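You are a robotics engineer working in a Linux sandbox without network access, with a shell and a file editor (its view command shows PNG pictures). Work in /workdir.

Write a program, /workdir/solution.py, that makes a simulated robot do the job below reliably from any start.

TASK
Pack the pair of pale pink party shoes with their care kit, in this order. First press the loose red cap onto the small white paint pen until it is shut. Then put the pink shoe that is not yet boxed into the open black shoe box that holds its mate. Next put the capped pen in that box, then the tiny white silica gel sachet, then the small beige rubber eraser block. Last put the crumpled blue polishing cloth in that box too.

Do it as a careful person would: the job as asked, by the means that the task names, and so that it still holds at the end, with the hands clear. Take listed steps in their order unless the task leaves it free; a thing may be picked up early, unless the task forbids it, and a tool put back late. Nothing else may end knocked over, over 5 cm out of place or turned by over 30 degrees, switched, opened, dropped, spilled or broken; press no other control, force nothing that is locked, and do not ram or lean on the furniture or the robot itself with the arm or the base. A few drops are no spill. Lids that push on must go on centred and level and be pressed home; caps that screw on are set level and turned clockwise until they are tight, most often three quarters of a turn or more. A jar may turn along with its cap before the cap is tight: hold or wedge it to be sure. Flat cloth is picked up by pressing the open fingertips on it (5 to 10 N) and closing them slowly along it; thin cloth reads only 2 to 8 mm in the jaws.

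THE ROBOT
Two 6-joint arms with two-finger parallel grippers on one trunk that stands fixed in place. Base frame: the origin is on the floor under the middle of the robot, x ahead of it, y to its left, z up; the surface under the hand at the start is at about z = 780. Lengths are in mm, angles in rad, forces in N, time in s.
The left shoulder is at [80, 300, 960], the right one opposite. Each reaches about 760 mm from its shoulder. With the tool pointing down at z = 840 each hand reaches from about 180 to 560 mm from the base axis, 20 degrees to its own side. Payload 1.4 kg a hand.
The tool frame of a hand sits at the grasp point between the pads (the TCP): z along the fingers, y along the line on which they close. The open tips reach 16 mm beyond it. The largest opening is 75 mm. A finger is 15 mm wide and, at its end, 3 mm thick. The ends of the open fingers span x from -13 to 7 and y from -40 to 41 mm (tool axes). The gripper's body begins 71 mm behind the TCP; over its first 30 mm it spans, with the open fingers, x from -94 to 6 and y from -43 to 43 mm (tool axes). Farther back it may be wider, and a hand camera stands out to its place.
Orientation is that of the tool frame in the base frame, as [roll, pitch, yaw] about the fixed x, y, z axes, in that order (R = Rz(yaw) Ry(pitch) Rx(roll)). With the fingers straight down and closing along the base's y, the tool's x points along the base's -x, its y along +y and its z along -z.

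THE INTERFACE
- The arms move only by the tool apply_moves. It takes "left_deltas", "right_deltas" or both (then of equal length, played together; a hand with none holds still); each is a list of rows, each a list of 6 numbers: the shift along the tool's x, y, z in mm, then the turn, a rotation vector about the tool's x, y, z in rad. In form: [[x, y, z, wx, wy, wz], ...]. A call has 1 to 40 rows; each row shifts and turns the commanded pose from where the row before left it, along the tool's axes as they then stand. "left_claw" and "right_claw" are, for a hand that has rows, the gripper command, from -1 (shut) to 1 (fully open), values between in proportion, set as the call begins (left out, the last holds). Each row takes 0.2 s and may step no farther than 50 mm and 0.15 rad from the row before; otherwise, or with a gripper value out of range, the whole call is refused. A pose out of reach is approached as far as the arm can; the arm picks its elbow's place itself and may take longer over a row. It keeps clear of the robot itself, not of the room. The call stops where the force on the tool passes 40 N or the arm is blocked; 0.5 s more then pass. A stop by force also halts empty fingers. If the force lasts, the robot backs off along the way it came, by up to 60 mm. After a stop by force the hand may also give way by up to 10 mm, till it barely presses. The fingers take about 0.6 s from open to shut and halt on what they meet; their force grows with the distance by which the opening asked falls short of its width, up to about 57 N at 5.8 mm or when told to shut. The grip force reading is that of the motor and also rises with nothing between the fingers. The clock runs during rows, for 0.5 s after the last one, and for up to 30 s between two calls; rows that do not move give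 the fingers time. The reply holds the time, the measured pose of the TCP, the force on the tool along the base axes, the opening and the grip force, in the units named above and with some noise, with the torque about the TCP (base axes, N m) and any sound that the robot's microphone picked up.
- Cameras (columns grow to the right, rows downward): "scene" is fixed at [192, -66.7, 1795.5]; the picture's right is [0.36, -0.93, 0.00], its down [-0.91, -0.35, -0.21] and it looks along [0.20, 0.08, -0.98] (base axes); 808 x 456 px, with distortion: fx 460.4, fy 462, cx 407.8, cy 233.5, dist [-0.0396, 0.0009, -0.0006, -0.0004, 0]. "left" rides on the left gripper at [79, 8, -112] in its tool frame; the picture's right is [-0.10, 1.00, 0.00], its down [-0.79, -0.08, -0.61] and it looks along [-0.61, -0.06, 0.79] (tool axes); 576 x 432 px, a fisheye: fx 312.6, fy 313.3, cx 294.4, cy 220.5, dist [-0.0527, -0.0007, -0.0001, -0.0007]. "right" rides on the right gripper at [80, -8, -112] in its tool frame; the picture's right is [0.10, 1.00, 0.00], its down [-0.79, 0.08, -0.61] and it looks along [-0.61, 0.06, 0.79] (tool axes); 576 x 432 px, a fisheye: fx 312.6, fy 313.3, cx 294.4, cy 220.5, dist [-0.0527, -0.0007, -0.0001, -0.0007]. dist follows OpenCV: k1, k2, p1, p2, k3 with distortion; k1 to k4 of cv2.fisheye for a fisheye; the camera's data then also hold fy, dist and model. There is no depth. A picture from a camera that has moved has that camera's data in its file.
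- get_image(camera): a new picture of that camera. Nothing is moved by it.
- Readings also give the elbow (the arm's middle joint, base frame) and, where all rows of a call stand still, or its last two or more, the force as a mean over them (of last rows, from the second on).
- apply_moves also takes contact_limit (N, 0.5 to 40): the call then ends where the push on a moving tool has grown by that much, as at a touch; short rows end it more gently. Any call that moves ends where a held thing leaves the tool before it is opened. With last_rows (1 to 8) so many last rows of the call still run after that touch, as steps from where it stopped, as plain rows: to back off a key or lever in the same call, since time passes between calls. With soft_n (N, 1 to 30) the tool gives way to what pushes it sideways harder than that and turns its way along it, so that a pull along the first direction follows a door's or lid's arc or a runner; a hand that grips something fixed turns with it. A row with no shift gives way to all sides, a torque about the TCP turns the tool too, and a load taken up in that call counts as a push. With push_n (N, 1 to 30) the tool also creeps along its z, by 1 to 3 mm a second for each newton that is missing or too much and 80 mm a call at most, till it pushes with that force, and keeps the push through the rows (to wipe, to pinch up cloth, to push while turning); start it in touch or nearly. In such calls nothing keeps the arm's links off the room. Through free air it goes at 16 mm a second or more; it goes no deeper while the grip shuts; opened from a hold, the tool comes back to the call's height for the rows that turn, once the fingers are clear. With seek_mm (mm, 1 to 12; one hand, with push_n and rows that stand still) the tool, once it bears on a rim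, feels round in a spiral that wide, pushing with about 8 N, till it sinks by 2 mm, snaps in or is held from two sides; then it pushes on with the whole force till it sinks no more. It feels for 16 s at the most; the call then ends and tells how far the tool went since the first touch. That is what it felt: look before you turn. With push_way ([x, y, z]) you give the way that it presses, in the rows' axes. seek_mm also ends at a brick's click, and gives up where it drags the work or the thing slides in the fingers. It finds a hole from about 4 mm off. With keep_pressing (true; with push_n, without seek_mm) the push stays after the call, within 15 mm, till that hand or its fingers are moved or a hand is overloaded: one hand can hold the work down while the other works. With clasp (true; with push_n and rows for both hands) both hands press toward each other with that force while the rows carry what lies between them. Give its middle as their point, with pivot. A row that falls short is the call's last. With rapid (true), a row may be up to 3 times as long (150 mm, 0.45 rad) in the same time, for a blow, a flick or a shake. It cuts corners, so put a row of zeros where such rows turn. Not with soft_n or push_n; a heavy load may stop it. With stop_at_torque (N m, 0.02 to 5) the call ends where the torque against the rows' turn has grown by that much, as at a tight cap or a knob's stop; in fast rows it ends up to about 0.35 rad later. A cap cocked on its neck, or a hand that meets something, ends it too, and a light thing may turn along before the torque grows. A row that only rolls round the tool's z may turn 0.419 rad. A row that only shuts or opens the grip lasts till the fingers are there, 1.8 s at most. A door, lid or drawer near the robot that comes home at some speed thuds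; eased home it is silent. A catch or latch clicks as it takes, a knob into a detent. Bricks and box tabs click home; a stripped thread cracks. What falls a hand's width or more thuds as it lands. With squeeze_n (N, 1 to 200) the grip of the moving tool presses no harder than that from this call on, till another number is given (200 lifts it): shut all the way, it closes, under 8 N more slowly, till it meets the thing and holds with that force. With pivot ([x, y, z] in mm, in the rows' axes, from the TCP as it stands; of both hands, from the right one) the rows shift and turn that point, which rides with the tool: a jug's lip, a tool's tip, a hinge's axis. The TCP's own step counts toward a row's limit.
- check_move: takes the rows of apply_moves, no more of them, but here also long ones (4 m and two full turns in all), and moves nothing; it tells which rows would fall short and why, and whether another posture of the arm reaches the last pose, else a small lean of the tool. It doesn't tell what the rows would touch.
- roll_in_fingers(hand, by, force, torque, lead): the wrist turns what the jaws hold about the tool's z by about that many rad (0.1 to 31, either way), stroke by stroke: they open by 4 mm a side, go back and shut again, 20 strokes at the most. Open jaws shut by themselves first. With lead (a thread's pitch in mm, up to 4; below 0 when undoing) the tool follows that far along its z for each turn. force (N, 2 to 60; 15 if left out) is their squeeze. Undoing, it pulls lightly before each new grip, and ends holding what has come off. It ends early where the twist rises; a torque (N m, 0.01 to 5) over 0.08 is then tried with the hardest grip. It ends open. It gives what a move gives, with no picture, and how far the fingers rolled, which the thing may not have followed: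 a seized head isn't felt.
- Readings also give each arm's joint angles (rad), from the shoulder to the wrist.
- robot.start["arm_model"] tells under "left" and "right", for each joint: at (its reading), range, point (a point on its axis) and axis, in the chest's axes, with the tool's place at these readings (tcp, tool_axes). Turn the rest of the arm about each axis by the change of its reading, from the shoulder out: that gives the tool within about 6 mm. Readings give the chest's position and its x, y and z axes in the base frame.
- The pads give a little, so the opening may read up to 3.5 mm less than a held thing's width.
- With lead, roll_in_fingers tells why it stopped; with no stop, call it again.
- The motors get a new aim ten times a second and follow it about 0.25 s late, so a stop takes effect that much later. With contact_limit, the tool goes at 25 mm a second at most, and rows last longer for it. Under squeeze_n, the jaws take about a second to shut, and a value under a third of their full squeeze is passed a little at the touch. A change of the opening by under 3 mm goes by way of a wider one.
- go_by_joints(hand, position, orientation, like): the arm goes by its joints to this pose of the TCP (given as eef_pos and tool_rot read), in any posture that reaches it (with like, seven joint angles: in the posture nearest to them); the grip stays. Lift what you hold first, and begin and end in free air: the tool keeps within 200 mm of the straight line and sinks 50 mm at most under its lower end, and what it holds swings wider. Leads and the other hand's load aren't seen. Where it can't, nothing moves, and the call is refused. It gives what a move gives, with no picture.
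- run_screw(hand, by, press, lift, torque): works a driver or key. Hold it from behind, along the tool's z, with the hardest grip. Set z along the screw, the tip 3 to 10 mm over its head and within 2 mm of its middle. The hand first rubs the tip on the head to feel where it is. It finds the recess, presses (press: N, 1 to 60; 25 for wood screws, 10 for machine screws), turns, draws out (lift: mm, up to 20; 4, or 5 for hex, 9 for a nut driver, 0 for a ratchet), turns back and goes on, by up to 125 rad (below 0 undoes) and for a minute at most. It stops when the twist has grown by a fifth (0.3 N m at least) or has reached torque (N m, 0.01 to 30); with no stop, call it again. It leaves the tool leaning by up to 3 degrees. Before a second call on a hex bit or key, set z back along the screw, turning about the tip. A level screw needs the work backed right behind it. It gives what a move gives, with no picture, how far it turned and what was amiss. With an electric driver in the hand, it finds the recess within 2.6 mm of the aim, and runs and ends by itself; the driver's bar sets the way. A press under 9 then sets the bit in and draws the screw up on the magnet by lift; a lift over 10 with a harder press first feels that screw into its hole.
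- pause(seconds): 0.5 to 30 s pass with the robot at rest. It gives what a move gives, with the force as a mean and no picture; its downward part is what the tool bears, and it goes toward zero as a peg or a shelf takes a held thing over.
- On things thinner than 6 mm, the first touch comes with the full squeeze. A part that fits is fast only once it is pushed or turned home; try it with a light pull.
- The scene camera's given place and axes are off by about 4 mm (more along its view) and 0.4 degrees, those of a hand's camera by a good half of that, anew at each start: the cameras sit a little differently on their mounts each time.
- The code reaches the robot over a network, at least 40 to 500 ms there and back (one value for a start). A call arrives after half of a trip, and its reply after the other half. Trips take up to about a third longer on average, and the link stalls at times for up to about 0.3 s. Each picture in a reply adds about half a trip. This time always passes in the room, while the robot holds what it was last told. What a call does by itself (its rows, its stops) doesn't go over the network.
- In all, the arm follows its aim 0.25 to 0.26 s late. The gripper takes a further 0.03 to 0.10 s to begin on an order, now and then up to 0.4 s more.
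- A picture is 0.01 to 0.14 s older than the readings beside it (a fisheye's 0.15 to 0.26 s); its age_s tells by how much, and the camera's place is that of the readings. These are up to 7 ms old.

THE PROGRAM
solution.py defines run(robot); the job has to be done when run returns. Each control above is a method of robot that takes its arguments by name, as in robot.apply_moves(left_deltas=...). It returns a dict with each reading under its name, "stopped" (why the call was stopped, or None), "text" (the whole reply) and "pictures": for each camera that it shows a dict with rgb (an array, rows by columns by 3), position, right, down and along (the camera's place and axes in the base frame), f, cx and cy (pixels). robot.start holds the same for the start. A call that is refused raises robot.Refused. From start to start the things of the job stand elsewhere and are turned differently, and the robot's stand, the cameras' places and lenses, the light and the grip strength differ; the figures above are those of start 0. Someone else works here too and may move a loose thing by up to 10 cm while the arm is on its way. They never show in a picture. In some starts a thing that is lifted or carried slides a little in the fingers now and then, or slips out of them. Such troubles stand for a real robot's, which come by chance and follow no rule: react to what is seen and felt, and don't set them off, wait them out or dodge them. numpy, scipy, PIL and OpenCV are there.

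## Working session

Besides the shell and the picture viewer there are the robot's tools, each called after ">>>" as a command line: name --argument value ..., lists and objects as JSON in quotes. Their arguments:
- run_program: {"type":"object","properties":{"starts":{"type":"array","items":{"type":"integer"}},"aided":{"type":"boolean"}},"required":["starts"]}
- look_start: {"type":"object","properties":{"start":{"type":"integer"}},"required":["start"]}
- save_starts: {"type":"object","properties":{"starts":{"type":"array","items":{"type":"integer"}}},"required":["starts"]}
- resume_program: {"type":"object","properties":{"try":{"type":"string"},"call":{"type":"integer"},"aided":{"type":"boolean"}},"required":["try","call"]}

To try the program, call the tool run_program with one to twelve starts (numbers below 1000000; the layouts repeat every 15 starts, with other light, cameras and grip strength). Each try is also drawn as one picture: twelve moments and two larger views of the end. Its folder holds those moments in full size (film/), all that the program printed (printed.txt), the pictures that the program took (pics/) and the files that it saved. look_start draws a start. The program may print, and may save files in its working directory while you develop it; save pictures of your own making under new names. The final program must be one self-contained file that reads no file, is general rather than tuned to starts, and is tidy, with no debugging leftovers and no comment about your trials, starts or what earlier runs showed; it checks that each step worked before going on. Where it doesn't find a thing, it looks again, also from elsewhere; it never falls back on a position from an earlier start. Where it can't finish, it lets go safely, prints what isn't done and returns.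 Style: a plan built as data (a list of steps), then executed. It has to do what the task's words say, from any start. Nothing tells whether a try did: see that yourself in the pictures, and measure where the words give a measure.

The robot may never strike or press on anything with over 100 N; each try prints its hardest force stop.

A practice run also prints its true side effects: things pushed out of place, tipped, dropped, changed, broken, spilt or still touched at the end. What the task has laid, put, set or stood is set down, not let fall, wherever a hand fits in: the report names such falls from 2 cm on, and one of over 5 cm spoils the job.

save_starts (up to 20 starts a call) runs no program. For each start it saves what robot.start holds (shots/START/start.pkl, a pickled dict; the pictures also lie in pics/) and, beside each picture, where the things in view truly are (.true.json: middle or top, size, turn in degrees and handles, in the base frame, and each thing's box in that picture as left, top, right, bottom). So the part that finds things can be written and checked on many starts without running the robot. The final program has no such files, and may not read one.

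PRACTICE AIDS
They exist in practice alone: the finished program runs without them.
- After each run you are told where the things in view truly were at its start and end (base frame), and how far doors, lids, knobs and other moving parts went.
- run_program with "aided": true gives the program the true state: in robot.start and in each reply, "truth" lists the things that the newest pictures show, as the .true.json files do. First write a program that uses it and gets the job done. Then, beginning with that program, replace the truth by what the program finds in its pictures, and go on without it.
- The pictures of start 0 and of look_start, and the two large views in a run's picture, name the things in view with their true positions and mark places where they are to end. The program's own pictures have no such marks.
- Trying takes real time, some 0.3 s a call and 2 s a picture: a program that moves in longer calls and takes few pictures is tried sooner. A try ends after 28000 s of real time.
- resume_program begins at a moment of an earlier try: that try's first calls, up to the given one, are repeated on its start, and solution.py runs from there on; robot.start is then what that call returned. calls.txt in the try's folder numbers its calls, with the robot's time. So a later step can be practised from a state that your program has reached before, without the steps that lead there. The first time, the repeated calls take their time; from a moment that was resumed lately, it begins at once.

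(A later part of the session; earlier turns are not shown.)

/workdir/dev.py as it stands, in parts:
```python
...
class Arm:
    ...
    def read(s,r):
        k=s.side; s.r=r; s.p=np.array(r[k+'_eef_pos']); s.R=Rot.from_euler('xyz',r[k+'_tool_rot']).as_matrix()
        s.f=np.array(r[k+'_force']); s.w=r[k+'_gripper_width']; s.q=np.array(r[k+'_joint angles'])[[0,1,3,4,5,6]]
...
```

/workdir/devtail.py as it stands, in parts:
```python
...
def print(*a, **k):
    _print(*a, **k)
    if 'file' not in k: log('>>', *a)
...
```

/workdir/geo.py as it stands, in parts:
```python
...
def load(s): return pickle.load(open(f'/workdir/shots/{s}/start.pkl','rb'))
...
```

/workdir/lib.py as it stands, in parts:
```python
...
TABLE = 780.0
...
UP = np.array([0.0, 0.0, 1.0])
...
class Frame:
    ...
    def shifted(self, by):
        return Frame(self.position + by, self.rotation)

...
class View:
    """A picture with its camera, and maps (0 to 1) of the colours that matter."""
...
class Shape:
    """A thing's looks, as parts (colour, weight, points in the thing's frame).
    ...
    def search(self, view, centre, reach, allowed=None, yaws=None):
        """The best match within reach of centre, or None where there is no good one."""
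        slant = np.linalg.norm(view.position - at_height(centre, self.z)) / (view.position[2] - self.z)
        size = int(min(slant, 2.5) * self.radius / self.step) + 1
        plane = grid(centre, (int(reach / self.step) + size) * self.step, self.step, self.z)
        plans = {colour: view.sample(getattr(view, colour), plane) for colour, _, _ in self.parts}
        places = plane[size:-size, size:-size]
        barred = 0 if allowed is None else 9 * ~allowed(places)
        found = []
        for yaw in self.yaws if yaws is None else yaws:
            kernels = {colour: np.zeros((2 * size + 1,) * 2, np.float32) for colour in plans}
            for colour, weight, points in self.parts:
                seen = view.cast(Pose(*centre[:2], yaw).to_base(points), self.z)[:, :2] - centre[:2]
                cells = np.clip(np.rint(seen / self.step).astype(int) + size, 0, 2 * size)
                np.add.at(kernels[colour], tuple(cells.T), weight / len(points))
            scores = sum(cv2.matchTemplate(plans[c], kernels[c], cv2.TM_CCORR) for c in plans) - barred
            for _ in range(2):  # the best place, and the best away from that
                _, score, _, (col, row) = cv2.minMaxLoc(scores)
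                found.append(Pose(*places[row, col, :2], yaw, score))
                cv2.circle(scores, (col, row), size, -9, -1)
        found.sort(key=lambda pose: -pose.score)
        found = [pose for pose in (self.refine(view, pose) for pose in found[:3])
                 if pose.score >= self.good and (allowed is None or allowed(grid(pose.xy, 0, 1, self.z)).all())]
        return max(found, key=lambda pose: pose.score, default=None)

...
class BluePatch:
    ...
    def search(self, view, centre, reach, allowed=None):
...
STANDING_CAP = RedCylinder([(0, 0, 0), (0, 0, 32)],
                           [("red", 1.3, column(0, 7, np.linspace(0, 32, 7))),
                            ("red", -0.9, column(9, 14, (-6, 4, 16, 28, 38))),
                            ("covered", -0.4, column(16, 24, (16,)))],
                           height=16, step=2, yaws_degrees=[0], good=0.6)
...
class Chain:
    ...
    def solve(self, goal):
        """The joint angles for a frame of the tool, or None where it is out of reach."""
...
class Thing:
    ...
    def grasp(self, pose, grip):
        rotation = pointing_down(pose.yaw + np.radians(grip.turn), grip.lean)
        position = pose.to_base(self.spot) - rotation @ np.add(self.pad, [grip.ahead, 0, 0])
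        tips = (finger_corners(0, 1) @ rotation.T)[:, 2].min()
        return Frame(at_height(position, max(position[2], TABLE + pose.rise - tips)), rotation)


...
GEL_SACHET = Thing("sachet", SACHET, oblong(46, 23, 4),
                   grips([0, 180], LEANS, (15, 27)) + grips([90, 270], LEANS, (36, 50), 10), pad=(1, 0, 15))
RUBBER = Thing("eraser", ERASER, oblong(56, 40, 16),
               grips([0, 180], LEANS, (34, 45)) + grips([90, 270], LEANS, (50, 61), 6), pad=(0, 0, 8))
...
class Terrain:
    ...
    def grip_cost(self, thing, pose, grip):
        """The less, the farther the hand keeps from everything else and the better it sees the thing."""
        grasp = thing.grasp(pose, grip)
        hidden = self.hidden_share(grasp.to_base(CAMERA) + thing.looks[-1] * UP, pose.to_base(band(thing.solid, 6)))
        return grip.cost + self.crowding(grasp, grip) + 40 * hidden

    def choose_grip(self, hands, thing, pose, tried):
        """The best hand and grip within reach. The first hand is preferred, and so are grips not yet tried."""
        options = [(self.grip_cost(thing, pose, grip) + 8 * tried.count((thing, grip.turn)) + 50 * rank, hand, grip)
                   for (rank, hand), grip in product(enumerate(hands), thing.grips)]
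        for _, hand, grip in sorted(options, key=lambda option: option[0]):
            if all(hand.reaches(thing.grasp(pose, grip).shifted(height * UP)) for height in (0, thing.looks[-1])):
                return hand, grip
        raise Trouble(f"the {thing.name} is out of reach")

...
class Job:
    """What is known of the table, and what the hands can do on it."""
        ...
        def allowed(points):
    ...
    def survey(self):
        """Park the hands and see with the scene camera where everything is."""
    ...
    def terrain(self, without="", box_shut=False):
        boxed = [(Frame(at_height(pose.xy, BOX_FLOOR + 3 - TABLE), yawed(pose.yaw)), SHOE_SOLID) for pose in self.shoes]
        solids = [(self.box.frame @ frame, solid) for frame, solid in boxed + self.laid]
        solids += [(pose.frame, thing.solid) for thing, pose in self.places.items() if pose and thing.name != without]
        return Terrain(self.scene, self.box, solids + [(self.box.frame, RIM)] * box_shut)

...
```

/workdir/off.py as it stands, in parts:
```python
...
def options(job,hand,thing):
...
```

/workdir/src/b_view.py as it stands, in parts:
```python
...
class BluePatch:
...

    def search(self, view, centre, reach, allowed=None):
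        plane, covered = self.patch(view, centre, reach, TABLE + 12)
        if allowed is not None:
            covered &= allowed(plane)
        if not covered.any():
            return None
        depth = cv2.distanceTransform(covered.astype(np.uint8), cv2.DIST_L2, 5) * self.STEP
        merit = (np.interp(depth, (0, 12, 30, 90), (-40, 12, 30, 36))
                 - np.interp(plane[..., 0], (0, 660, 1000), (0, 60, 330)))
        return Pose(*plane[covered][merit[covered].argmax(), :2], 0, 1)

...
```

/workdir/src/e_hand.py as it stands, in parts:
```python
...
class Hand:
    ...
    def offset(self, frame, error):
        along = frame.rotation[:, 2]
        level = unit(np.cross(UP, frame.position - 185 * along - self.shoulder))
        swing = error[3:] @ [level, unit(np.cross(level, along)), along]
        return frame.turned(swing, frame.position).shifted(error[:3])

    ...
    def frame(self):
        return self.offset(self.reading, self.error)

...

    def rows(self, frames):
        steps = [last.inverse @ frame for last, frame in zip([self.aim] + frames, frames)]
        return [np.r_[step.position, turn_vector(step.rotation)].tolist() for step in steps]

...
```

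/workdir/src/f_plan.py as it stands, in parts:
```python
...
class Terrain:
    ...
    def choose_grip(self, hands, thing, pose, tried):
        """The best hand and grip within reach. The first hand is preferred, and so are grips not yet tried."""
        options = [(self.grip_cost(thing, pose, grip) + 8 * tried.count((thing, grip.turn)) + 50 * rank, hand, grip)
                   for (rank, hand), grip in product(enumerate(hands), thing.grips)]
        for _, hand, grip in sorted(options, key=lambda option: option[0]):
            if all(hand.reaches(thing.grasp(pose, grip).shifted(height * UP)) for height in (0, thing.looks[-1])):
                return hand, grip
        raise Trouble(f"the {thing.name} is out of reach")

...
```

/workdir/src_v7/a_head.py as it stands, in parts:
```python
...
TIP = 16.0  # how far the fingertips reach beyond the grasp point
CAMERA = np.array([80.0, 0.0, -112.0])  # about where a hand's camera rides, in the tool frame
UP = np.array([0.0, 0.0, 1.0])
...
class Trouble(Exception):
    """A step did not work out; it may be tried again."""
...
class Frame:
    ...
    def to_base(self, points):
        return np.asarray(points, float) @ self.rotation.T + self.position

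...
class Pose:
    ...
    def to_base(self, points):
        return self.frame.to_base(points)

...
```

View /tmp/v.png

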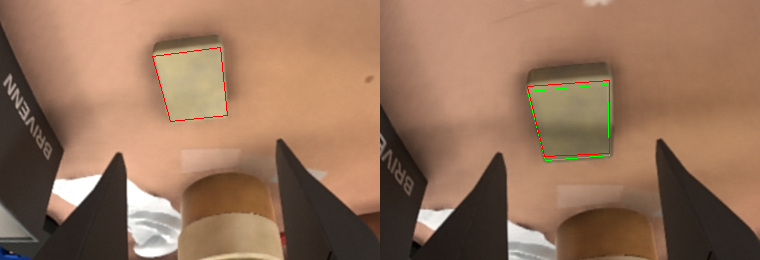

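```bash
cd /workdir; cat > /tmp/px5.py <<'EOF'
import sys, json, glob
sys.path.insert(0,'/workdir')
import lib, cv2
import numpy as np
from PIL import Image
def pic(path):
    d=json.load(open(path[:-4]+'.json')); d['rgb']=np.array(Image.open(path).convert('RGB')); return d
sh=[np.array([80,300.]),np.array([80,-300.])]
R=lambda P: [np.linalg.norm(P[...,:2]-s,axis=-1) for s in sh]
f=glob.glob('runs/*_start48/pics/008_scene.png')[0]; v=lib.View(pic(f)); print(f,v.position)
rf=lib.Shape.refine
def r2(s,v,p):
    q=rf(s,v,p); print(np.round([p.x,p.y,p.score,q.x,q.y,q.score],2)); return q
lib.Shape.refine=r2
print(lib.STANDING_CAP.search(v,np.array([500.,0]),440,lambda P:np.minimum(*R(P))<620))
print(lib.STANDING_CAP.search(v,np.array([311.,121]),20))
EOF
python3 /tmp/px5.py; grep -h "survey\|>>" runs/029_start48/log.txt | head -3 | cut -c1-260
```

```text
runs/029_start48/pics/008_scene.png [ 376.1  284.2 1796.7]
[ 4.680e+02 -4.320e+02  5.400e-01  4.675e+02 -4.320e+02  4.000e-01]
[ 4.2600e+02 -4.4000e+02  5.0000e-01  4.2625e+02 -4.4125e+02  4.1000e-01]
None
[311.   121.     0.6  311.   121.     0.62]
[ 3.31e+02  1.01e+02 -3.00e-02  3.35e+02  9.70e+01  0.00e+00]
Pose(x=np.float64(311.0), y=np.float64(121.0), yaw=np.float64(0.0), score=0.6231403350830078, rise=0.0)
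   7  11.5 survey (409 -56 -2d s1.06) ['(-2 -37 -5d s0.00)'] {'pen': '(345 137 -178d s0.85)', 'eraser': '(520 105 131d s0.82)', 'cloth': '(660 -224 0d s1.00)', 'sachet': '(570 179 40d s0.84)', 'cap': None, 'shoe': '(336 -240 174d s0.67)'}
  66 135.9 survey (409 -56 -2d s1.06) ['(-3 -37 -5d s0.00)'] {'eraser': '(520 105 131d s0.82)', 'shoe': '(336 -240 174d s0.67)', 'cloth': '(660 -224 0d s1.00)', 'sachet': '(570 179 39d s0.85)', 'capped pen': '(345 135 -177d s1.04)'}
  66 135.9 >> Done: press the cap onto the pen
```

```bash
cd /workdir; python3 - <<'EOF'
p='src/b_view.py'; s=open(p).read()
s=s.replace("""            for _ in range(2):  # the best place, and the best away from that
""","""            for _ in range(6):  # the best places that lie apart
""")
s=s.replace("""for pose in found[:3])""","""for pose in found[:6] if pose.score > 0)""")
open(p,'w').write(s)
EOF
./build.sh; python3 /tmp/px5.py; sed -n '/    def search(self, view, centre, reach, allowed=None, yaws=None)/,/default=None/p' lib.py
```

```text
runs/029_start48/pics/008_scene.png [ 376.1  284.2 1796.7]
[ 4.680e+02 -4.320e+02  5.400e-01  4.675e+02 -4.320e+02  4.000e-01]
[ 4.2600e+02 -4.4000e+02  5.0000e-01  4.2625e+02 -4.4125e+02  4.1000e-01]
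[310.   122.     0.46 311.   121.     0.62]
[ 306. -310.    0.  306. -310.    0.]
[ 374. -312.    0.  374. -312.    0.]
[134. 322.   0. 134. 322.   0.]
Pose(x=np.float64(311.0), y=np.float64(121.0), yaw=np.float64(0.0), score=0.6231403350830078, rise=0.0)
[311.   121.     0.6  311.   121.     0.62]
Pose(x=np.float64(311.0), y=np.float64(121.0), yaw=np.float64(0.0), score=0.6231403350830078, rise=0.0)
    def search(self, view, centre, reach, allowed=None, yaws=None):
        """The best match within reach of centre, or None where there is no good one."""
        slant = np.linalg.norm(view.position - at_height(centre, self.z)) / (view.position[2] - self.z)
        size = int(min(slant, 2.5) * self.radius / self.step) + 1
        plane = grid(centre, (int(reach / self.step) + size) * self.step, self.step, self.z)
        plans = {colour: view.sample(getattr(view, colour), plane) for colour, _, _ in self.parts}
        places = plane[size:-size, size:-size]
        barred = 0 if allowed is None else 9 * ~allowed(places)
        found = []
        for yaw in self.yaws if yaws is None else yaws:
            kernels = {colour: np.zeros((2 * size + 1,) * 2, np.float32) for colour in plans}
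            for colour, weight, points in self.parts:
                seen = view.cast(Pose(*centre[:2], yaw).to_base(points), self.z)[:, :2] - centre[:2]
                cells = np.clip(np.rint(seen / self.step).astype(int) + size, 0, 2 * size)
                np.add.at(kernels[colour], tuple(cells.T), weight / len(points))
            scores = sum(cv2.matchTemplate(plans[c], kernels[c], cv2.TM_CCORR) for c in plans) - barred
            for _ in range(6):  # the best places that lie apart
                _, score, _, (col, row) = cv2.minMaxLoc(scores)
                found.append(Pose(*places[row, col, :2], yaw, score))
                cv2.circle(scores, (col, row), size, -9, -1)
        found.sort(key=lambda pose: -pose.score)
        found = [pose for pose in (self.refine(view, pose) for pose in found[:6] if pose.score > 0)
                 if pose.score >= self.good and (allowed is None or allowed(grid(pose.xy, 0, 1, self.z)).all())]
        return max(found, key=lambda pose: pose.score, default=None)
```

```bash
cd /workdir; python3 - <<'EOF'
p='src/b_view.py'; s=open(p).read()
old="""    def search(self, view, centre, reach, allowed=None):
        plane, covered = self.patch(view, centre, reach, TABLE + 12)
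        if allowed is not None:
            covered &= allowed(plane)
        if not covered.any():
            return None
"""
new="""    def search(self, view, centre, reach, allowed):
        \"\"\"The cloth's pose, or None where hardly more than a corner of it lies where it is allowed.\"\"\"
        plane, patch = self.patch(view, centre, reach, TABLE + 12)
        covered = patch & allowed(plane)
        if covered.sum() <= patch.sum() / 4:
            return None
"""
assert old in s
open(p,'w').write(s.replace(old,new))
EOF
./build.sh; export OMP_NUM_THREADS=1 OPENBLAS_NUM_THREADS=1; (timeout 400 python3 -u mock.py 0 2 3 5 6 > /tmp/mA.txt 2>&1 &); timeout 400 python3 -u mock.py 9 12 13 14 10 > /tmp/mB.txt 2>&1; sleep 8; cat /tmp/mA.txt /tmp/mB.txt | grep "start\|grip cloth\|grip sachet\|unreach\|time\|rror\|Not\|:" | cut -c1-110 | head -70
```

```text
start 0
  grip sachet left [537. 250. 797.] [-17.1  14.    0. ] w (15, 27) cost 1
  grip cloth right [ 652.8 -167.   796.4] [ 0. 37.  0.] w (0.8, 45) cost 4
  time 321 calls 134 pics 31 cpu 30
start 2
  grip sachet left [582.6 251.5 797. ] [11.4 14.   0. ] w (15, 27) cost 0
  grip cloth right [ 693.8 -227.8  795.6] [-15.  45.   0.] w (0.8, 45) cost 6
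  time 308 calls 134 pics 31 cpu 28
start 3
  grip sachet left [569.  186.6 797. ] [39.7 14.  -0. ] w (15, 27) cost 2
  grip cloth right [ 655.8 -215.   796.4] [ 0. 37.  0.] w (0.8, 45) cost 4
  time 314 calls 134 pics 31 cpu 29
start 5
  grip sachet left [570.3 314.1 797. ] [-2.3 14.  -0. ] w (36, 50) cost 20
  grip cloth right [ 652.8 -188.   796.4] [ 0. 37.  0.] w (0.8, 45) cost 4
  time 332 calls 135 pics 31 cpu 30
start 6
  grip sachet left [319.4 197.8 797. ] [ 5.4 14.   0. ] w (15, 27) cost 0
  grip cloth right [ 656.6 -221.   796.7] [ 0. 32.  0.] w (0.8, 45) cost 4
  time 316 calls 134 pics 31 cpu 30
start 9
  grip sachet left [580.7 278.4 796.3] [51.3 38.  -0. ] w (15, 27) cost 38
  grip cloth right [ 649.8 -173.   796.4] [ 0. 37.  0.] w (0.8, 45) cost 5
  time 318 calls 134 pics 31 cpu 30
start 12
  grip sachet left [470.6 290.8 797. ] [10.7 14.   0. ] w (15, 27) cost 6
  grip cloth right [ 653.6 -224.   796.7] [ 0. 32.  0.] w (0.8, 45) cost 3
  time 302 calls 134 pics 31 cpu 33
start 13
  grip sachet left [333.9 265.2 797. ] [-5.2 14.   0. ] w (15, 27) cost 0
  grip cloth right [ 653.6 -224.   796.7] [ 0. 32.  0.] w (0.8, 45) cost 3
  time 303 calls 134 pics 31 cpu 29
start 14
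  grip sachet left [514.3 320.1 796.3] [95.6 38.  -0. ] w (36, 50) cost 20
  grip cloth right [ 653.6 -230.   796.7] [ 0. 32.  0.] w (0.8, 45) cost 3
  time 309 calls 134 pics 31 cpu 30
start 10
  grip sachet left [547.3 229.2 797. ] [23.2 14.  -0. ] w (15, 27) cost 0
  grip cloth right [ 653.6 -227.   796.7] [ 0. 32.  0.] w (0.8, 45) cost 3
  time 306 calls 134 pics 31 cpu 30
```

```bash
cd /workdir; cat > /tmp/gc.py <<'EOF'
import sys, json, glob, pickle
sys.path.insert(0,'/workdir')
from lib import *
from PIL import Image
np.set_printoptions(precision=2,suppress=True,linewidth=200)
def pic(path):
    d=json.load(open(path[:-4]+'.json')); d['rgb']=np.array(Image.open(path).convert('RGB')); return d
class Rb:
    start=pickle.load(open('/workdir/shots/0/start.pkl','rb'))
    def get_image(s,camera): return dict(pictures=dict(scene=s.p))
Job.park=lambda s,h:None
seen=set()
for d in sorted(glob.glob('runs/*/pics'),reverse=True):
    st=int(d.split('start')[1].split('/')[0]); fs=glob.glob(d+'/008_scene.png')
    if st in seen or not fs or st%15 not in (2,5,9,14,3): continue
    seen.add(st); r=Rb(); r.p=pic(fs[0]); j=Job(r); j.loose={GEL_SACHET,RUBBER}; j.survey(); p=j.places[GEL_SACHET]; t=j.terrain('sachet',True); o=[]
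    for low in (0.3,0.45):
        j.left.chain.low[2]=low; h,g=t.choose_grip([j.left],GEL_SACHET,p,[]); f=GEL_SACHET.grasp(p,g)
        o.append('turn %d lean %d play %d cost %.0f elbow %.2f'%(g.turn,g.lean,g.play,t.grip_cost(GEL_SACHET,p,g),h.chain.solve(f.shifted(30*UP))[2]))
    print(st%15,st,o if o[0]!=o[1] else o[0])
EOF
OMP_NUM_THREADS=1 python3 /tmp/gc.py | sort -n
```

```text
2 17 turn 180 lean 14 play 24 cost 0 elbow 0.71
2 32 turn 180 lean 14 play 24 cost 0 elbow 0.87
2 47 turn 180 lean 14 play 24 cost 0 elbow 1.00
3 33 turn 0 lean 22 play 24 cost 4 elbow 0.90
3 48 turn 0 lean 14 play 24 cost 4 elbow 0.65
5 3005 turn 0 lean 14 play 24 cost 0 elbow 0.85
5 35 turn 270 lean 14 play 24 cost 10 elbow 0.86
5 50 turn 270 lean 14 play 24 cost 10 elbow 0.89
9 3009 turn 0 lean 14 play 24 cost 0 elbow 0.55
9 39 turn 0 lean 22 play 24 cost 2 elbow 0.87
9 54 turn 0 lean 14 play 24 cost 0 elbow 0.81
9 69 turn 0 lean 14 play 24 cost 0 elbow 0.58
9 9 turn 0 lean 14 play 24 cost 0 elbow 0.61
14 14 turn 0 lean 14 play 24 cost 0 elbow 1.41
14 29 turn 0 lean 14 play 24 cost 0 elbow 1.35
14 44 turn 0 lean 14 play 24 cost 0 elbow 1.40
```

```bash
cd /workdir; python3 - <<'EOF'
p='src/e_hand.py'; s=open(p).read()
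s=s.replace("""    def rows(self, frames):""","""    def strain(self, frame):
        \"\"\"A cost for a nearly straight arm, whose force reading makes much of a little friction.\"\"\"
        return 0.2 * max(np.linalg.norm(frame.to_base([0, 0, -WRIST]) - self.shoulder) - 490, 0)

    def rows(self, frames):""")
s=s.replace("frame.position - 185 * along","frame.position - WRIST * along")
open(p,'w').write(s)
p='src/a_head.py'; s=open(p).read()
s=s.replace("CAMERA = np","WRIST = 185.0  # how far the wrist lies behind it\nCAMERA = np")
open(p,'w').write(s)
p='src/f_plan.py'; s=open(p).read()
old=s[s.index("        options = [(self.grip_cost(thing, pose, grip) + 8"):s.index("        raise Trouble(f\"the {thing.name} is out of reach\")")]
new="""        options = []
        for (rank, hand), grip in product(enumerate(hands), thing.grips):
            frames = [thing.grasp(pose, grip).shifted(height * UP) for height in (0, thing.looks[-1])]
            cost = self.grip_cost(thing, pose, grip) + hand.strain(frames[1]) + 8 * tried.count((thing, grip.turn))
            options.append((cost + 50 * rank, hand, grip, frames))
        for _, hand, grip, frames in sorted(options, key=lambda option: option[0]):
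            if all(map(hand.reaches, frames)):
                return hand, grip
"""
open(p,'w').write(s.replace(old,new))
EOF
./build.sh; sed -i 's/for low in (0.3,0.45):/print(j.left.shoulder) if st==9 else 0\n    for low in (0.45,0.45):/' /tmp/gc.py; OMP_NUM_THREADS=1 python3 /tmp/gc.py | sort -n;  export OMP_NUM_THREADS=1 OPENBLAS_NUM_THREADS=1; (timeout 400 python3 -u mock.py 0 2 6 > /tmp/mA.txt 2>&1 &); timeout 400 python3 -u mock.py 9 12 8 > /tmp/mB.txt 2>&1; sleep 8; cat /tmp/mA.txt /tmp/mB.txt | grep "start\|grip\|unreach\|time\|rror\|Not\|:" | cut -c1-110 | head -70
```

```text
[ 60.2 300.  919.1]
2 17 turn 180 lean 14 play 24 cost 0 elbow 0.71
2 32 turn 180 lean 14 play 24 cost 0 elbow 0.87
2 47 turn 180 lean 14 play 24 cost 0 elbow 1.00
3 33 turn 0 lean 30 play 24 cost 4 elbow 1.12
3 48 turn 0 lean 22 play 24 cost 5 elbow 0.94
5 3005 turn 0 lean 14 play 24 cost 0 elbow 0.85
5 35 turn 270 lean 14 play 24 cost 10 elbow 0.86
5 50 turn 270 lean 14 play 24 cost 10 elbow 0.89
9 3009 turn 0 lean 22 play 24 cost 2 elbow 0.89
9 39 turn 0 lean 22 play 24 cost 2 elbow 0.87
9 54 turn 0 lean 14 play 24 cost 0 elbow 0.81
9 69 turn 0 lean 22 play 24 cost 2 elbow 0.91
9 9 turn 0 lean 22 play 24 cost 2 elbow 0.92
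14 14 turn 0 lean 14 play 24 cost 0 elbow 1.41
14 29 turn 0 lean 14 play 24 cost 0 elbow 1.35
14 44 turn 0 lean 14 play 24 cost 0 elbow 1.40
start 0
  grip cap right [304.3 177.2 812.9] [40. 25.  0.] w (9, 17) cost 4
  grip pen left [344.2 197.2 796. ] [ 2.3 -0.   0. ] w (8, 15) cost 0
  grip shoe right [ 404.5 -175.4  840. ] [ 5. 28.  0.] w (46, 69) cost 0
  grip capped pen left [337.8 197.  797. ] [ 2.3 14.   0. ] w (8, 15) cost 0
  grip sachet left [537. 250. 797.] [-17.1  14.    0. ] w (15, 27) cost 1
  grip eraser left [504.2 188.5 797. ] [-20.1  14.    0. ] w (34, 45) cost 0
  grip cloth right [ 651.5 -167.   795.6] [ 0. 45.  0.] w (0.8, 45) cost 6
  time 324 calls 134 pics 31 cpu 30
start 2
  grip cap right [369.3 124.9 812.9] [40. 25.  0.] w (9, 17) cost 4
  grip pen left [409.2 145.  796. ] [ 2.2 -0.   0. ] w (8, 15) cost 0
  grip shoe right [ 359.  -200.5  840. ] [-10.2  10.    0. ] w (46, 69) cost 0
  grip capped pen left [402.8 144.8 797. ] [ 2.2 14.   0. ] w (8, 15) cost 0
  grip sachet left [582.6 251.5 797. ] [11.4 14.   0. ] w (15, 27) cost 0
  grip eraser left [570.1 146.3 797.1] [-0.1 22.   0. ] w (34, 45) cost 2
  grip cloth right [ 693.8 -227.8  795.6] [-15.  45.   0.] w (0.8, 45) cost 6
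  time 308 calls 134 pics 31 cpu 28
start 6
  grip cap right [301.  115.2 812.9] [40. 25.  0.] w (9, 17) cost 4
  grip pen left [340.8 135.2 796. ] [ 2.1 -0.   0. ] w (8, 15) cost 5
  grip shoe right [ 464.8 -258.6  840. ] [-3.5 28.   0. ] w (46, 69) cost 32
  grip capped pen left [334.3 135.  797. ] [ 2.1 14.   0. ] w (8, 15) cost 4
  grip sachet left [319.4 197.8 797. ] [ 5.4 14.   0. ] w (15, 27) cost 0
  grip eraser left [371.7  83.  796.9] [-105.5   30.     0. ] w (50, 61) cost 10
  grip cloth right [ 655.4 -223.   796. ] [15. 41. -0.] w (0.8, 45) cost 6
  time 319 calls 134 pics 31 cpu 31
start 9
  grip cap right [309.3 169.7 812.9] [40. 25.  0.] w (9, 17) cost 4
  grip pen left [348.5 189.5 796. ] [ 2.4 -0.   0. ] w (8, 15) cost 0
  grip shoe right [ 417.4 -156.7  840. ] [-3. 28. -0.] w (46, 69) cost 3
  grip capped pen left [342.1 189.2 797. ] [ 2.4 14.   0. ] w (8, 15) cost 0
  grip sachet left [580.7 278.4 796.3] [51.3 38.  -0. ] w (15, 27) cost 38
  grip eraser left [525.5 201.6 797. ] [-19.1  14.   -0. ] w (34, 45) cost 2
  grip cloth right [ 649.1 -173.   796. ] [ 0. 41.  0.] w (0.8, 45) cost 6
  time 318 calls 134 pics 31 cpu 30
start 12
  grip cap right [305.5 117.7 812.9] [40. 25.  0.] w (9, 17) cost 4
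  grip pen left [343.5 138.5 796. ] [ 3.9 -0.   0. ] w (8, 15) cost 0
  grip shoe right [ 297.4 -201.3  840. ] [-11.1  10.   -0. ] w (46, 69) cost 9
  grip capped pen left [337.1 138.1 797. ] [ 3.9 14.   0. ] w (8, 15) cost 0
  grip sachet left [470.6 290.8 797. ] [10.7 14.   0. ] w (15, 27) cost 6
  grip eraser left [515.8 124.7 797. ] [-42.5  14.   -0. ] w (34, 45) cost 0
  grip cloth right [ 652.1 -224.   796. ] [ 0. 41.  0.] w (0.8, 45) cost 6
  time 305 calls 134 pics 31 cpu 32
start 8
  grip cap right [305.3 117.2 812.9] [40. 25.  0.] w (9, 17) cost 4
  grip pen left [344.8 137.2 796. ] [ 2.5 -0.   0. ] w (8, 15) cost 0
  grip shoe right [ 469.7 -215.1  840. ] [ 9.2 28.   0. ] w (46, 69) cost 19
  grip capped pen left [338.3 137.  797. ] [ 2.5 14.  -0. ] w (8, 15) cost 0
  grip sachet left [421.6 221.8 797. ] [-43.3  14.    0. ] w (15, 27) cost 0
  grip eraser left [488.9 135.1 797. ] [-26.8  14.   -0. ] w (34, 45) cost 0
  grip cloth right [ 652.1 -227.   796. ] [ 0. 41.  0.] w (0.8, 45) cost 6
  time 314 calls 134 pics 31 cpu 32
```

```bash
cd /workdir; sed -i 's/frame.to_base(\[0, 0, -WRIST\]) - self.shoulder) - 490, 0)/frame.to_base([0, 0, -WRIST]) - self.chain.points[1]) - 495, 0)/' src/e_hand.py; ./build.sh; grep -n "WRIST" lib.py; export OMP_NUM_THREADS=1 OPENBLAS_NUM_THREADS=1;  python3 /tmp/gc.py | sort -n | grep "^[239] "; (timeout 400 python3 -u mock.py 0 2 6 > /tmp/mA.txt 2>&1 &); timeout 400 python3 -u mock.py 9 12 8 > /tmp/mB.txt 2>&1; sleep 8; cat /tmp/mA.txt /tmp/mB.txt | grep "start\|grip cloth\|unreach\|rror\|Not\|:" | cut -c1-110 | head -70; awk 'length>120' lib.py
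```

```text
24:WRIST = 185.0  # how far the wrist lies behind it
721:        level = unit(np.cross(UP, frame.position - WRIST * along - self.shoulder))
741:        return 0.2 * max(np.linalg.norm(frame.to_base([0, 0, -WRIST]) - self.chain.points[1]) - 495, 0)
2 17 turn 180 lean 14 play 24 cost 0 elbow 0.71
2 32 turn 180 lean 14 play 24 cost 0 elbow 0.87
2 47 turn 180 lean 14 play 24 cost 0 elbow 1.00
3 33 turn 0 lean 22 play 24 cost 4 elbow 0.90
3 48 turn 0 lean 14 play 24 cost 4 elbow 0.65
9 3009 turn 0 lean 14 play 24 cost 0 elbow 0.55
9 39 turn 0 lean 22 play 24 cost 2 elbow 0.87
9 54 turn 0 lean 14 play 24 cost 0 elbow 0.81
9 69 turn 0 lean 14 play 24 cost 0 elbow 0.58
9 9 turn 0 lean 14 play 24 cost 0 elbow 0.61
start 0
  grip cloth right [ 652.8 -167.   796.4] [ 0. 37.  0.] w (0.8, 45) cost 4
start 2
  grip cloth right [ 693.8 -227.8  795.6] [-15.  45.   0.] w (0.8, 45) cost 6
start 6
  grip cloth right [ 656.6 -221.   796.7] [ 0. 32.  0.] w (0.8, 45) cost 4
start 9
  grip cloth right [ 649.8 -173.   796.4] [ 0. 37.  0.] w (0.8, 45) cost 5
start 12
  grip cloth right [ 653.6 -224.   796.7] [ 0. 32.  0.] w (0.8, 45) cost 3
start 8
  grip cloth right [ 653.6 -227.   796.7] [ 0. 32.  0.] w (0.8, 45) cost 3
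```

```bash
cd /workdir; python3 - <<'EOF'
p='src/e_hand.py'; s=open(p).read()
a=s.index("    def strain("); b=s.index("    def rows(")
open(p,'w').write(s[:a]+s[b:])
p='src/f_plan.py'; s=open(p).read(); o=open('src_v7/f_plan.py').read()
a=s.index("        options = []\n        for (rank"); b=s.index("        raise Trouble(f\"the {thing.name} is out of reach\")")
old=o[o.index("        options = [(self.grip_cost(thing, pose, grip) + 8"):o.index("        raise Trouble(f\"the {thing.name} is out of reach\")")]
open(p,'w').write(s[:a]+old+s[b:])
EOF
./build.sh; diff sol_048.py lib.py | grep "^[<>]" | cut -c1-140; OMP_NUM_THREADS=1 python3 mock.py 14 | tail -3; cp lib.py solution.py; cp lib.py sol_050.py; cp -r src src_v8
```

```text
> WRIST = 185.0  # how far the wrist lies behind it
<             found.append(Pose(*places.reshape(-1, 3)[scores.argmax(), :2], yaw, scores.max()))
>             for _ in range(6):  # the best places that lie apart
>                 _, score, _, (col, row) = cv2.minMaxLoc(scores)
>                 found.append(Pose(*places[row, col, :2], yaw, score))
>                 cv2.circle(scores, (col, row), size, -9, -1)
<         found = [pose for pose in (self.refine(view, pose) for pose in found[:3])
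>         found = [pose for pose in (self.refine(view, pose) for pose in found[:6] if pose.score > 0)
<     def search(self, view, centre, reach, allowed=None):
<         plane, covered = self.patch(view, centre, reach, TABLE + 12)
<         if allowed is not None:
<             covered &= allowed(plane)
<         if not covered.any():
>     def search(self, view, centre, reach, allowed):
>         """The cloth's pose, or None where hardly more than a corner of it lies where it is allowed."""
>         plane, patch = self.patch(view, centre, reach, TABLE + 12)
>         covered = patch & allowed(plane)
>         if covered.sum() <= patch.sum() / 4:
< ERASER = Shape([("khaki", 1, band(oblong(56, 40, 12), 3)), ("khaki", -0.9, band(oblong(56, 40, 12), 3, 0, 9))],
<                height=12, step=3, yaws_degrees=HALF_ROUND, good=0.5)
> ERASER = Shape([("khaki", 1, band(oblong(56, 40, 12), 3)), ("khaki", -0.9, band(oblong(56, 40, 12), 3, 0, 9)),
>                 ("covered", -0.3, band(oblong(56, 40, 12), 3, 8, 20))],
>                height=12, step=3, yaws_degrees=HALF_ROUND, good=0.45)
<         self.low[2] = max(self.low[2], 0.3)  # the elbow stays up, short of the stretched arm
>         self.low[2] = max(self.low[2], 0.45)  # the elbow stays up, short of the stretched arm
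<         level = unit(np.cross(UP, frame.position - 185 * along - self.shoulder))
>         level = unit(np.cross(UP, frame.position - WRIST * along - self.shoulder))
<         """Go straight to a frame and settle there."""
>         """Go straight to a frame and settle there; with a size below zero, the shake begins upward."""
>     reach: float = 620.0  # how far from a shoulder it is looked for
<                    spot=(-72, 3, 60), pad=(0, 0, 0), flat=False, looks=(105,),
>                    spot=(-72, 3, 60), pad=(0, 0, 0), flat=False, looks=(105,), reach=540,
<                    pad=(0, 0, 12), looks=(70,), carry=1030, room=70)
>                    pad=(0, 0, 12), looks=(70,), carry=1030, room=70, reach=800)
>     def radii(self, points):
>         """How far the points lie from each shoulder, seen from above."""
>         return [np.linalg.norm((points - hand.shoulder)[..., :2], axis=-1) for hand in self.hands]
> 
<         reach = 800 if thing is BLUE_CLOTH else 620
< 
<             radii = [np.linalg.norm((points - hand.shoulder)[..., :2], axis=-1) for hand in self.hands]
<             near = np.minimum(*radii) < reach
>             near = np.minimum(*self.radii(points)) < thing.reach
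<         box = BOX.search(self.scene, self.TABLE_MIDDLE, 300)
>         box = BOX.search(self.scene, self.TABLE_MIDDLE, 300, lambda points: np.maximum(*self.radii(points)) < 680)
<             hand.place(grasp.shifted(12 * UP if thing.flat else 0), 0.8, opening=grip.opening)
>                 hand.place(grasp.shifted(13 * UP), -0.8, opening=grip.opening)
>             else:
>                 hand.place(grasp, 0.8, opening=grip.opening)
  grip cloth right [ 653.6 -230.   796.7] [ 0. 32.  0.] w (0.8, 45) cost 3
       spot [-15.1 -13.   69.7] [49.4 32.  -0. ] 0.1s
  time 309 calls 134 pics 31 cpu 30
```

>>> run_program --starts '[4512,4513,4514,4515,4516,4517,4518,4519,4520,4521,4524,4526]'

```text
start 4512: the program ran to its end; ended at 529 s after 225 calls; force stops 0; side effects: none; picture: runs/050_start4512/film.png
truly, at the start (base frame, mm): paint pen middle [345.0, 138.0, 786.0], turned -88.0 degrees; right party shoe middle [365.0, -221.0, 834.0], turned -103.0 degrees; open shoe box top [411.0, -57.0, 783.0], turned -92.0 degrees; silica gel sachet middle [476.0, 290.0, 781.0], turned 101.0 degrees; crepe eraser middle [518.0, 121.0, 788.0], turned 138.0 degrees; polishing cloth middle [700.0, -207.0, 788.0], its own corners [[702.0, -128.0, 803.0], [617.0, -239.0, 781.0], [664.0, -252.0, 791.0], [763.0, -201.0, 799.0]], 94% lying open; shoe brush middle [372.0, -378.0, 796.0], turned 20.0 degrees; hollow toe form middle [417.0, -233.0, 801.0], turned -103.0 degrees; ankle strap middle [295.0, -227.0, 841.0]; foam half insole middle [503.0, -296.0, 784.0], its own corners [[454.0, -263.0, 784.0], [434.0, -300.0, 784.0], [555.0, -331.0, 784.0], [569.0, -293.0, 784.0]], 100% lying open; pink right shoe ankle chain middle [328.0, -181.0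, 827.0], turned to 0.0 degrees (shut -70.0, open 70.0); worn insole middle [398.0, -413.0, 790.0], its own corners [[316.0, -395.0, 793.0], [298.0, -439.0, 790.0], [489.0, -403.0, 791.0], [494.0, -385.0, 786.0]], 100% lying open; short end of the ankle strap middle [270.0, -186.0, 866.0]; suede brush middle [464.0, -436.0, 790.0], turned 16.0 degrees; pink left shoe ankle chain middle [355.0, -119.0, 831.0], turned to 0.0 degrees (shut -70.0, open 70.0); ankle strap middle [336.0, -109.0, 847.0]
truly, at the end (base frame, mm): paint pen middle [545.0, -60.0, 792.0], turned -179.0 degrees; right party shoe middle [414.0, -16.0, 839.0], turned -90.0 degrees; open shoe box top [411.0, -56.0, 783.0], turned -92.0 degrees; silica gel sachet middle [510.0, -62.0, 791.0], turned 114.0 degrees; crepe eraser middle [516.0, 125.0, 788.0], turned 138.0 degrees; polishing cloth middle [700.0, -207.0, 788.0], its own corners [[702.0, -128.0, 803.0], [617.0, -239.0, 781.0], [664.0, -252.0, 791.0], [763.0, -201.0, 799.0]], 94% lying open; lid of the front GOLD EU 36 box middle [339.0, 502.0, 938.0], turned -89.0 degrees; shoe box middle [339.0, 502.0, 910.0], turned -89.0 degrees; shoe box lid middle [335.0, 498.0, 850.0], turned -92.0 degrees; worn insole middle [398.0, -413.0, 790.0], its own corners [[316.0, -395.0, 793.0], [298.0, -439.0, 790.0], [489.0, -403.0, 791.0], [494.0, -385.0, 786.0]], 100% lying open; shoe box middle [335.0, 498.0, 822.0], turned -92.0 degrees; shoe brush middle [372.0, -378.0, 796.0], turned 20.0 degrees; shoe box lid middle [382.0, -564.0, 850.0], turned -95.0 degrees; shoe box middle [382.0, -564.0, 822.0], turned -95.0 degrees; suede brush middle [464.0, -436.0, 790.0], turned 16.0 degrees; foam half insole middle [503.0, -296.0, 784.0], its own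 corners [[454.0, -263.0, 784.0], [434.0, -300.0, 784.0], [555.0, -331.0, 784.0], [569.0, -293.0, 784.0]], 100% lying open
truly, parts that move: pink right shoe ankle chain turns from -70 (shut) to 70 (open) degrees: 0 at the start, -70 to 0 on the way, -4 at the end; pink left shoe ankle chain turns from -70 (shut) to 70 (open) degrees: 0 at the start, 0 to 1.9 on the way, 1.9 at the end
press the cap onto the pen: the fingers did not shut on the cap, but at 0.0 mm
Done: press the cap onto the pen
Done: put the shoe into the box
Done: put the pen into the box
Done: put the sachet into the box
put the eraser into the box: the left hand does not see the box where it was
put the eraser into the box: the left hand does not see the box where it was
put the eraser into the box: the left hand does not see the box where it was
put the eraser into the box: the left hand does not see the box where it was
put the eraser into the box: the left hand does not see the box where it was
put the eraser into the box: the left hand does not see the box where it was
Not done: put the eraser into the box; put the cloth into the box

start 4513: the program ran to its end; ended at 392 s after 194 calls; force stops 0; side effects: none; picture: runs/050_start4513/film.png
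truly, at the start (base frame, mm): paint pen middle [345.0, 138.0, 786.0], turned -88.0 degrees; right party shoe middle [351.0, -222.0, 834.0], turned -92.0 degrees; open shoe box top [411.0, -57.0, 783.0], turned -92.0 degrees; silica gel sachet middle [344.0, 271.0, 781.0], turned -95.0 degrees; crepe eraser middle [464.0, 98.0, 788.0], turned -57.0 degrees; polishing cloth middle [700.0, -207.0, 788.0], its own corners [[702.0, -128.0, 803.0], [617.0, -239.0, 781.0], [664.0, -252.0, 791.0], [763.0, -201.0, 799.0]], 94% lying open; shoe brush middle [372.0, -378.0, 796.0], turned 20.0 degrees; hollow toe form middle [404.0, -224.0, 801.0], turned -92.0 degrees; ankle strap middle [282.0, -241.0, 841.0]; foam half insole middle [503.0, -296.0, 784.0], its own corners [[454.0, -263.0, 784.0], [434.0, -300.0, 784.0], [555.0, -331.0, 784.0], [569.0, -293.0, 784.0]], 100% lying open; worn insole middle [398.0, -413.0, 790.0], its own corners [[316.0, -395.0, 793.0], [298.0, -439.0, 790.0], [489.0, -403.0, 791.0], [494.0, -385.0, 786.0]], 100% lying open; pink right shoe ankle chain middle [307.0, -189.0, 827.0], turned to 0.0 degrees (shut -70.0, open 70.0); suede brush middle [464.0, -436.0, 790.0], turned 16.0 degrees; short end of the ankle strap middle [250.0, -205.0, 865.0]; pink left shoe ankle chain middle [355.0, -119.0, 831.0], turned to 0.0 degrees (shut -70.0, open 70.0); ankle strap middle [336.0, -109.0, 847.0]
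truly, at the end (base frame, mm): paint pen middle [408.0, -36.0, 812.0], turned -20.0 degrees; right party shoe middle [414.0, -17.0, 839.0], turned -97.0 degrees; open shoe box top [417.0, -57.0, 783.0], turned -91.0 degrees; silica gel sachet middle [516.0, -71.0, 787.0], turned -71.0 degrees; crepe eraser middle [511.0, -78.0, 797.0], turned -48.0 degrees; polishing cloth middle [433.0, -34.0, 826.0], its own corners [[376.0, -21.0, 837.0], [405.0, -93.0, 795.0], [428.0, -58.0, 820.0], [453.0, 9.0, 842.0]], 51% lying open; lid of the front GOLD EU 36 box middle [339.0, 502.0, 938.0], turned -89.0 degrees; shoe box middle [339.0, 502.0, 910.0], turned -89.0 degrees; shoe box lid middle [335.0, 498.0, 850.0], turned -92.0 degrees; shoe box middle [335.0, 498.0, 822.0], turned -92.0 degrees; worn insole middle [398.0, -413.0, 790.0], its own corners [[316.0, -395.0, 793.0], [298.0, -439.0, 790.0], [489.0, -403.0, 791.0], [494.0, -385.0, 786.0]], 100% lying open; shoe box lid middle [382.0, -564.0, 850.0], turned -95.0 degrees; shoe brush middle [372.0, -378.0, 796.0], turned 20.0 degrees; shoe box middle [382.0, -564.0, 822.0], turned -95.0 degrees; suede brush middle [464.0, -436.0, 790.0], turned 16.0 degrees; foam half insole middle [503.0, -296.0, 784.0], its own corners [[454.0, -263.0, 784.0], [434.0, -300.0, 784.0], [555.0, -331.0, 784.0], [569.0, -293.0, 784.0]], 100% lying open
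truly, parts that move: pink right shoe ankle chain turns from -70 (shut) to 70 (open) degrees: 0 at the start, -70 to 0 on the way, -2 at the end; pink left shoe ankle chain turns from -70 (shut) to 70 (open) degrees: 0 at the start, -0.8 to 0.4 on the way, -0.6 at the end
Done: press the cap onto the pen
Done: put the shoe into the box
Done: put the pen into the box
Done: put the sachet into the box
put the eraser into the box: the left hand does not see the box where it was
Done: put the eraser into the box
Done: put the cloth into the box

start 4514: the program ran to its end; ended at 401 s after 182 calls; force stops 0; side effects: none; picture: runs/050_start4514/film.png
truly, at the start (base frame, mm): paint pen middle [345.0, 138.0, 786.0], turned -88.0 degrees; right party shoe middle [365.0, -221.0, 834.0], turned -103.0 degrees; open shoe box top [411.0, -57.0, 783.0], turned -92.0 degrees; silica gel sachet middle [517.0, 333.0, 781.0], turned 97.0 degrees; crepe eraser middle [443.0, 103.0, 788.0], turned -49.0 degrees; polishing cloth middle [700.0, -207.0, 788.0], its own corners [[702.0, -128.0, 803.0], [617.0, -239.0, 781.0], [664.0, -252.0, 791.0], [763.0, -201.0, 799.0]], 94% lying open; hollow toe form middle [417.0, -233.0, 801.0], turned -103.0 degrees; shoe brush middle [372.0, -378.0, 796.0], turned 20.0 degrees; ankle strap middle [295.0, -227.0, 841.0]; foam half insole middle [503.0, -296.0, 784.0], its own corners [[454.0, -263.0, 784.0], [434.0, -300.0, 784.0], [555.0, -331.0, 784.0], [569.0, -293.0, 784.0]], 100% lying open; pink right shoe ankle chain middle [328.0, -181.0, 827.0], turned to 0.0 degrees (shut -70.0, open 70.0); worn insole middle [398.0, -413.0, 790.0], its own corners [[316.0, -395.0, 793.0], [298.0, -439.0, 790.0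], [489.0, -403.0, 791.0], [494.0, -385.0, 786.0]], 100% lying open; short end of the ankle strap middle [270.0, -186.0, 866.0]; suede brush middle [464.0, -436.0, 790.0], turned 16.0 degrees; pink left shoe ankle chain middle [355.0, -119.0, 831.0], turned to 0.0 degrees (shut -70.0, open 70.0); ankle strap middle [336.0, -109.0, 847.0]
truly, at the end (base frame, mm): paint pen middle [405.0, -56.0, 808.0], turned 170.0 degrees; right party shoe middle [411.0, -14.0, 839.0], turned -95.0 degrees; open shoe box top [411.0, -56.0, 783.0], turned -92.0 degrees; silica gel sachet middle [397.0, -63.0, 817.0], turned 53.0 degrees; crepe eraser middle [512.0, -72.0, 797.0], turned -24.0 degrees; polishing cloth middle [426.0, -28.0, 832.0], its own corners [[384.0, -30.0, 820.0], [404.0, -92.0, 830.0], [413.0, -48.0, 845.0], [439.0, 12.0, 845.0]], 40% lying open; lid of the front GOLD EU 36 box middle [339.0, 502.0, 938.0], turned -89.0 degrees; shoe box middle [339.0, 502.0, 910.0], turned -89.0 degrees; shoe box lid middle [335.0, 498.0, 850.0], turned -92.0 degrees; worn insole middle [398.0, -413.0, 790.0], its own corners [[316.0, -395.0, 793.0], [298.0, -439.0, 790.0], [489.0, -403.0, 791.0], [494.0, -385.0, 786.0]], 100% lying open; shoe box middle [335.0, 498.0, 822.0], turned -92.0 degrees; shoe box lid middle [382.0, -564.0, 850.0], turned -95.0 degrees; shoe brush middle [372.0, -378.0, 796.0], turned 20.0 degrees; shoe box middle [382.0, -564.0, 822.0], turned -95.0 degrees; suede brush middle [464.0, -436.0, 790.0], turned 16.0 degrees; ankle strap middle [334.0, -113.0, 846.0]
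truly, parts that move: pink right shoe ankle chain turns from -70 (shut) to 70 (open) degrees: 0 at the start, -70 to 0 on the way, -4.1 at the end; pink left shoe ankle chain turns from -70 (shut) to 70 (open) degrees: 0 at the start, 0 to 1.2 on the way, 1.1 at the end
Done: press the cap onto the pen
Done: put the shoe into the box
Done: put the pen into the box
Done: put the sachet into the box
Done: put the eraser into the box
Done: put the cloth into the box

start 4515: the program ran to its end; ended at 418 s after 183 calls; force stops 0; side effects: none; picture: runs/050_start4515/film.png
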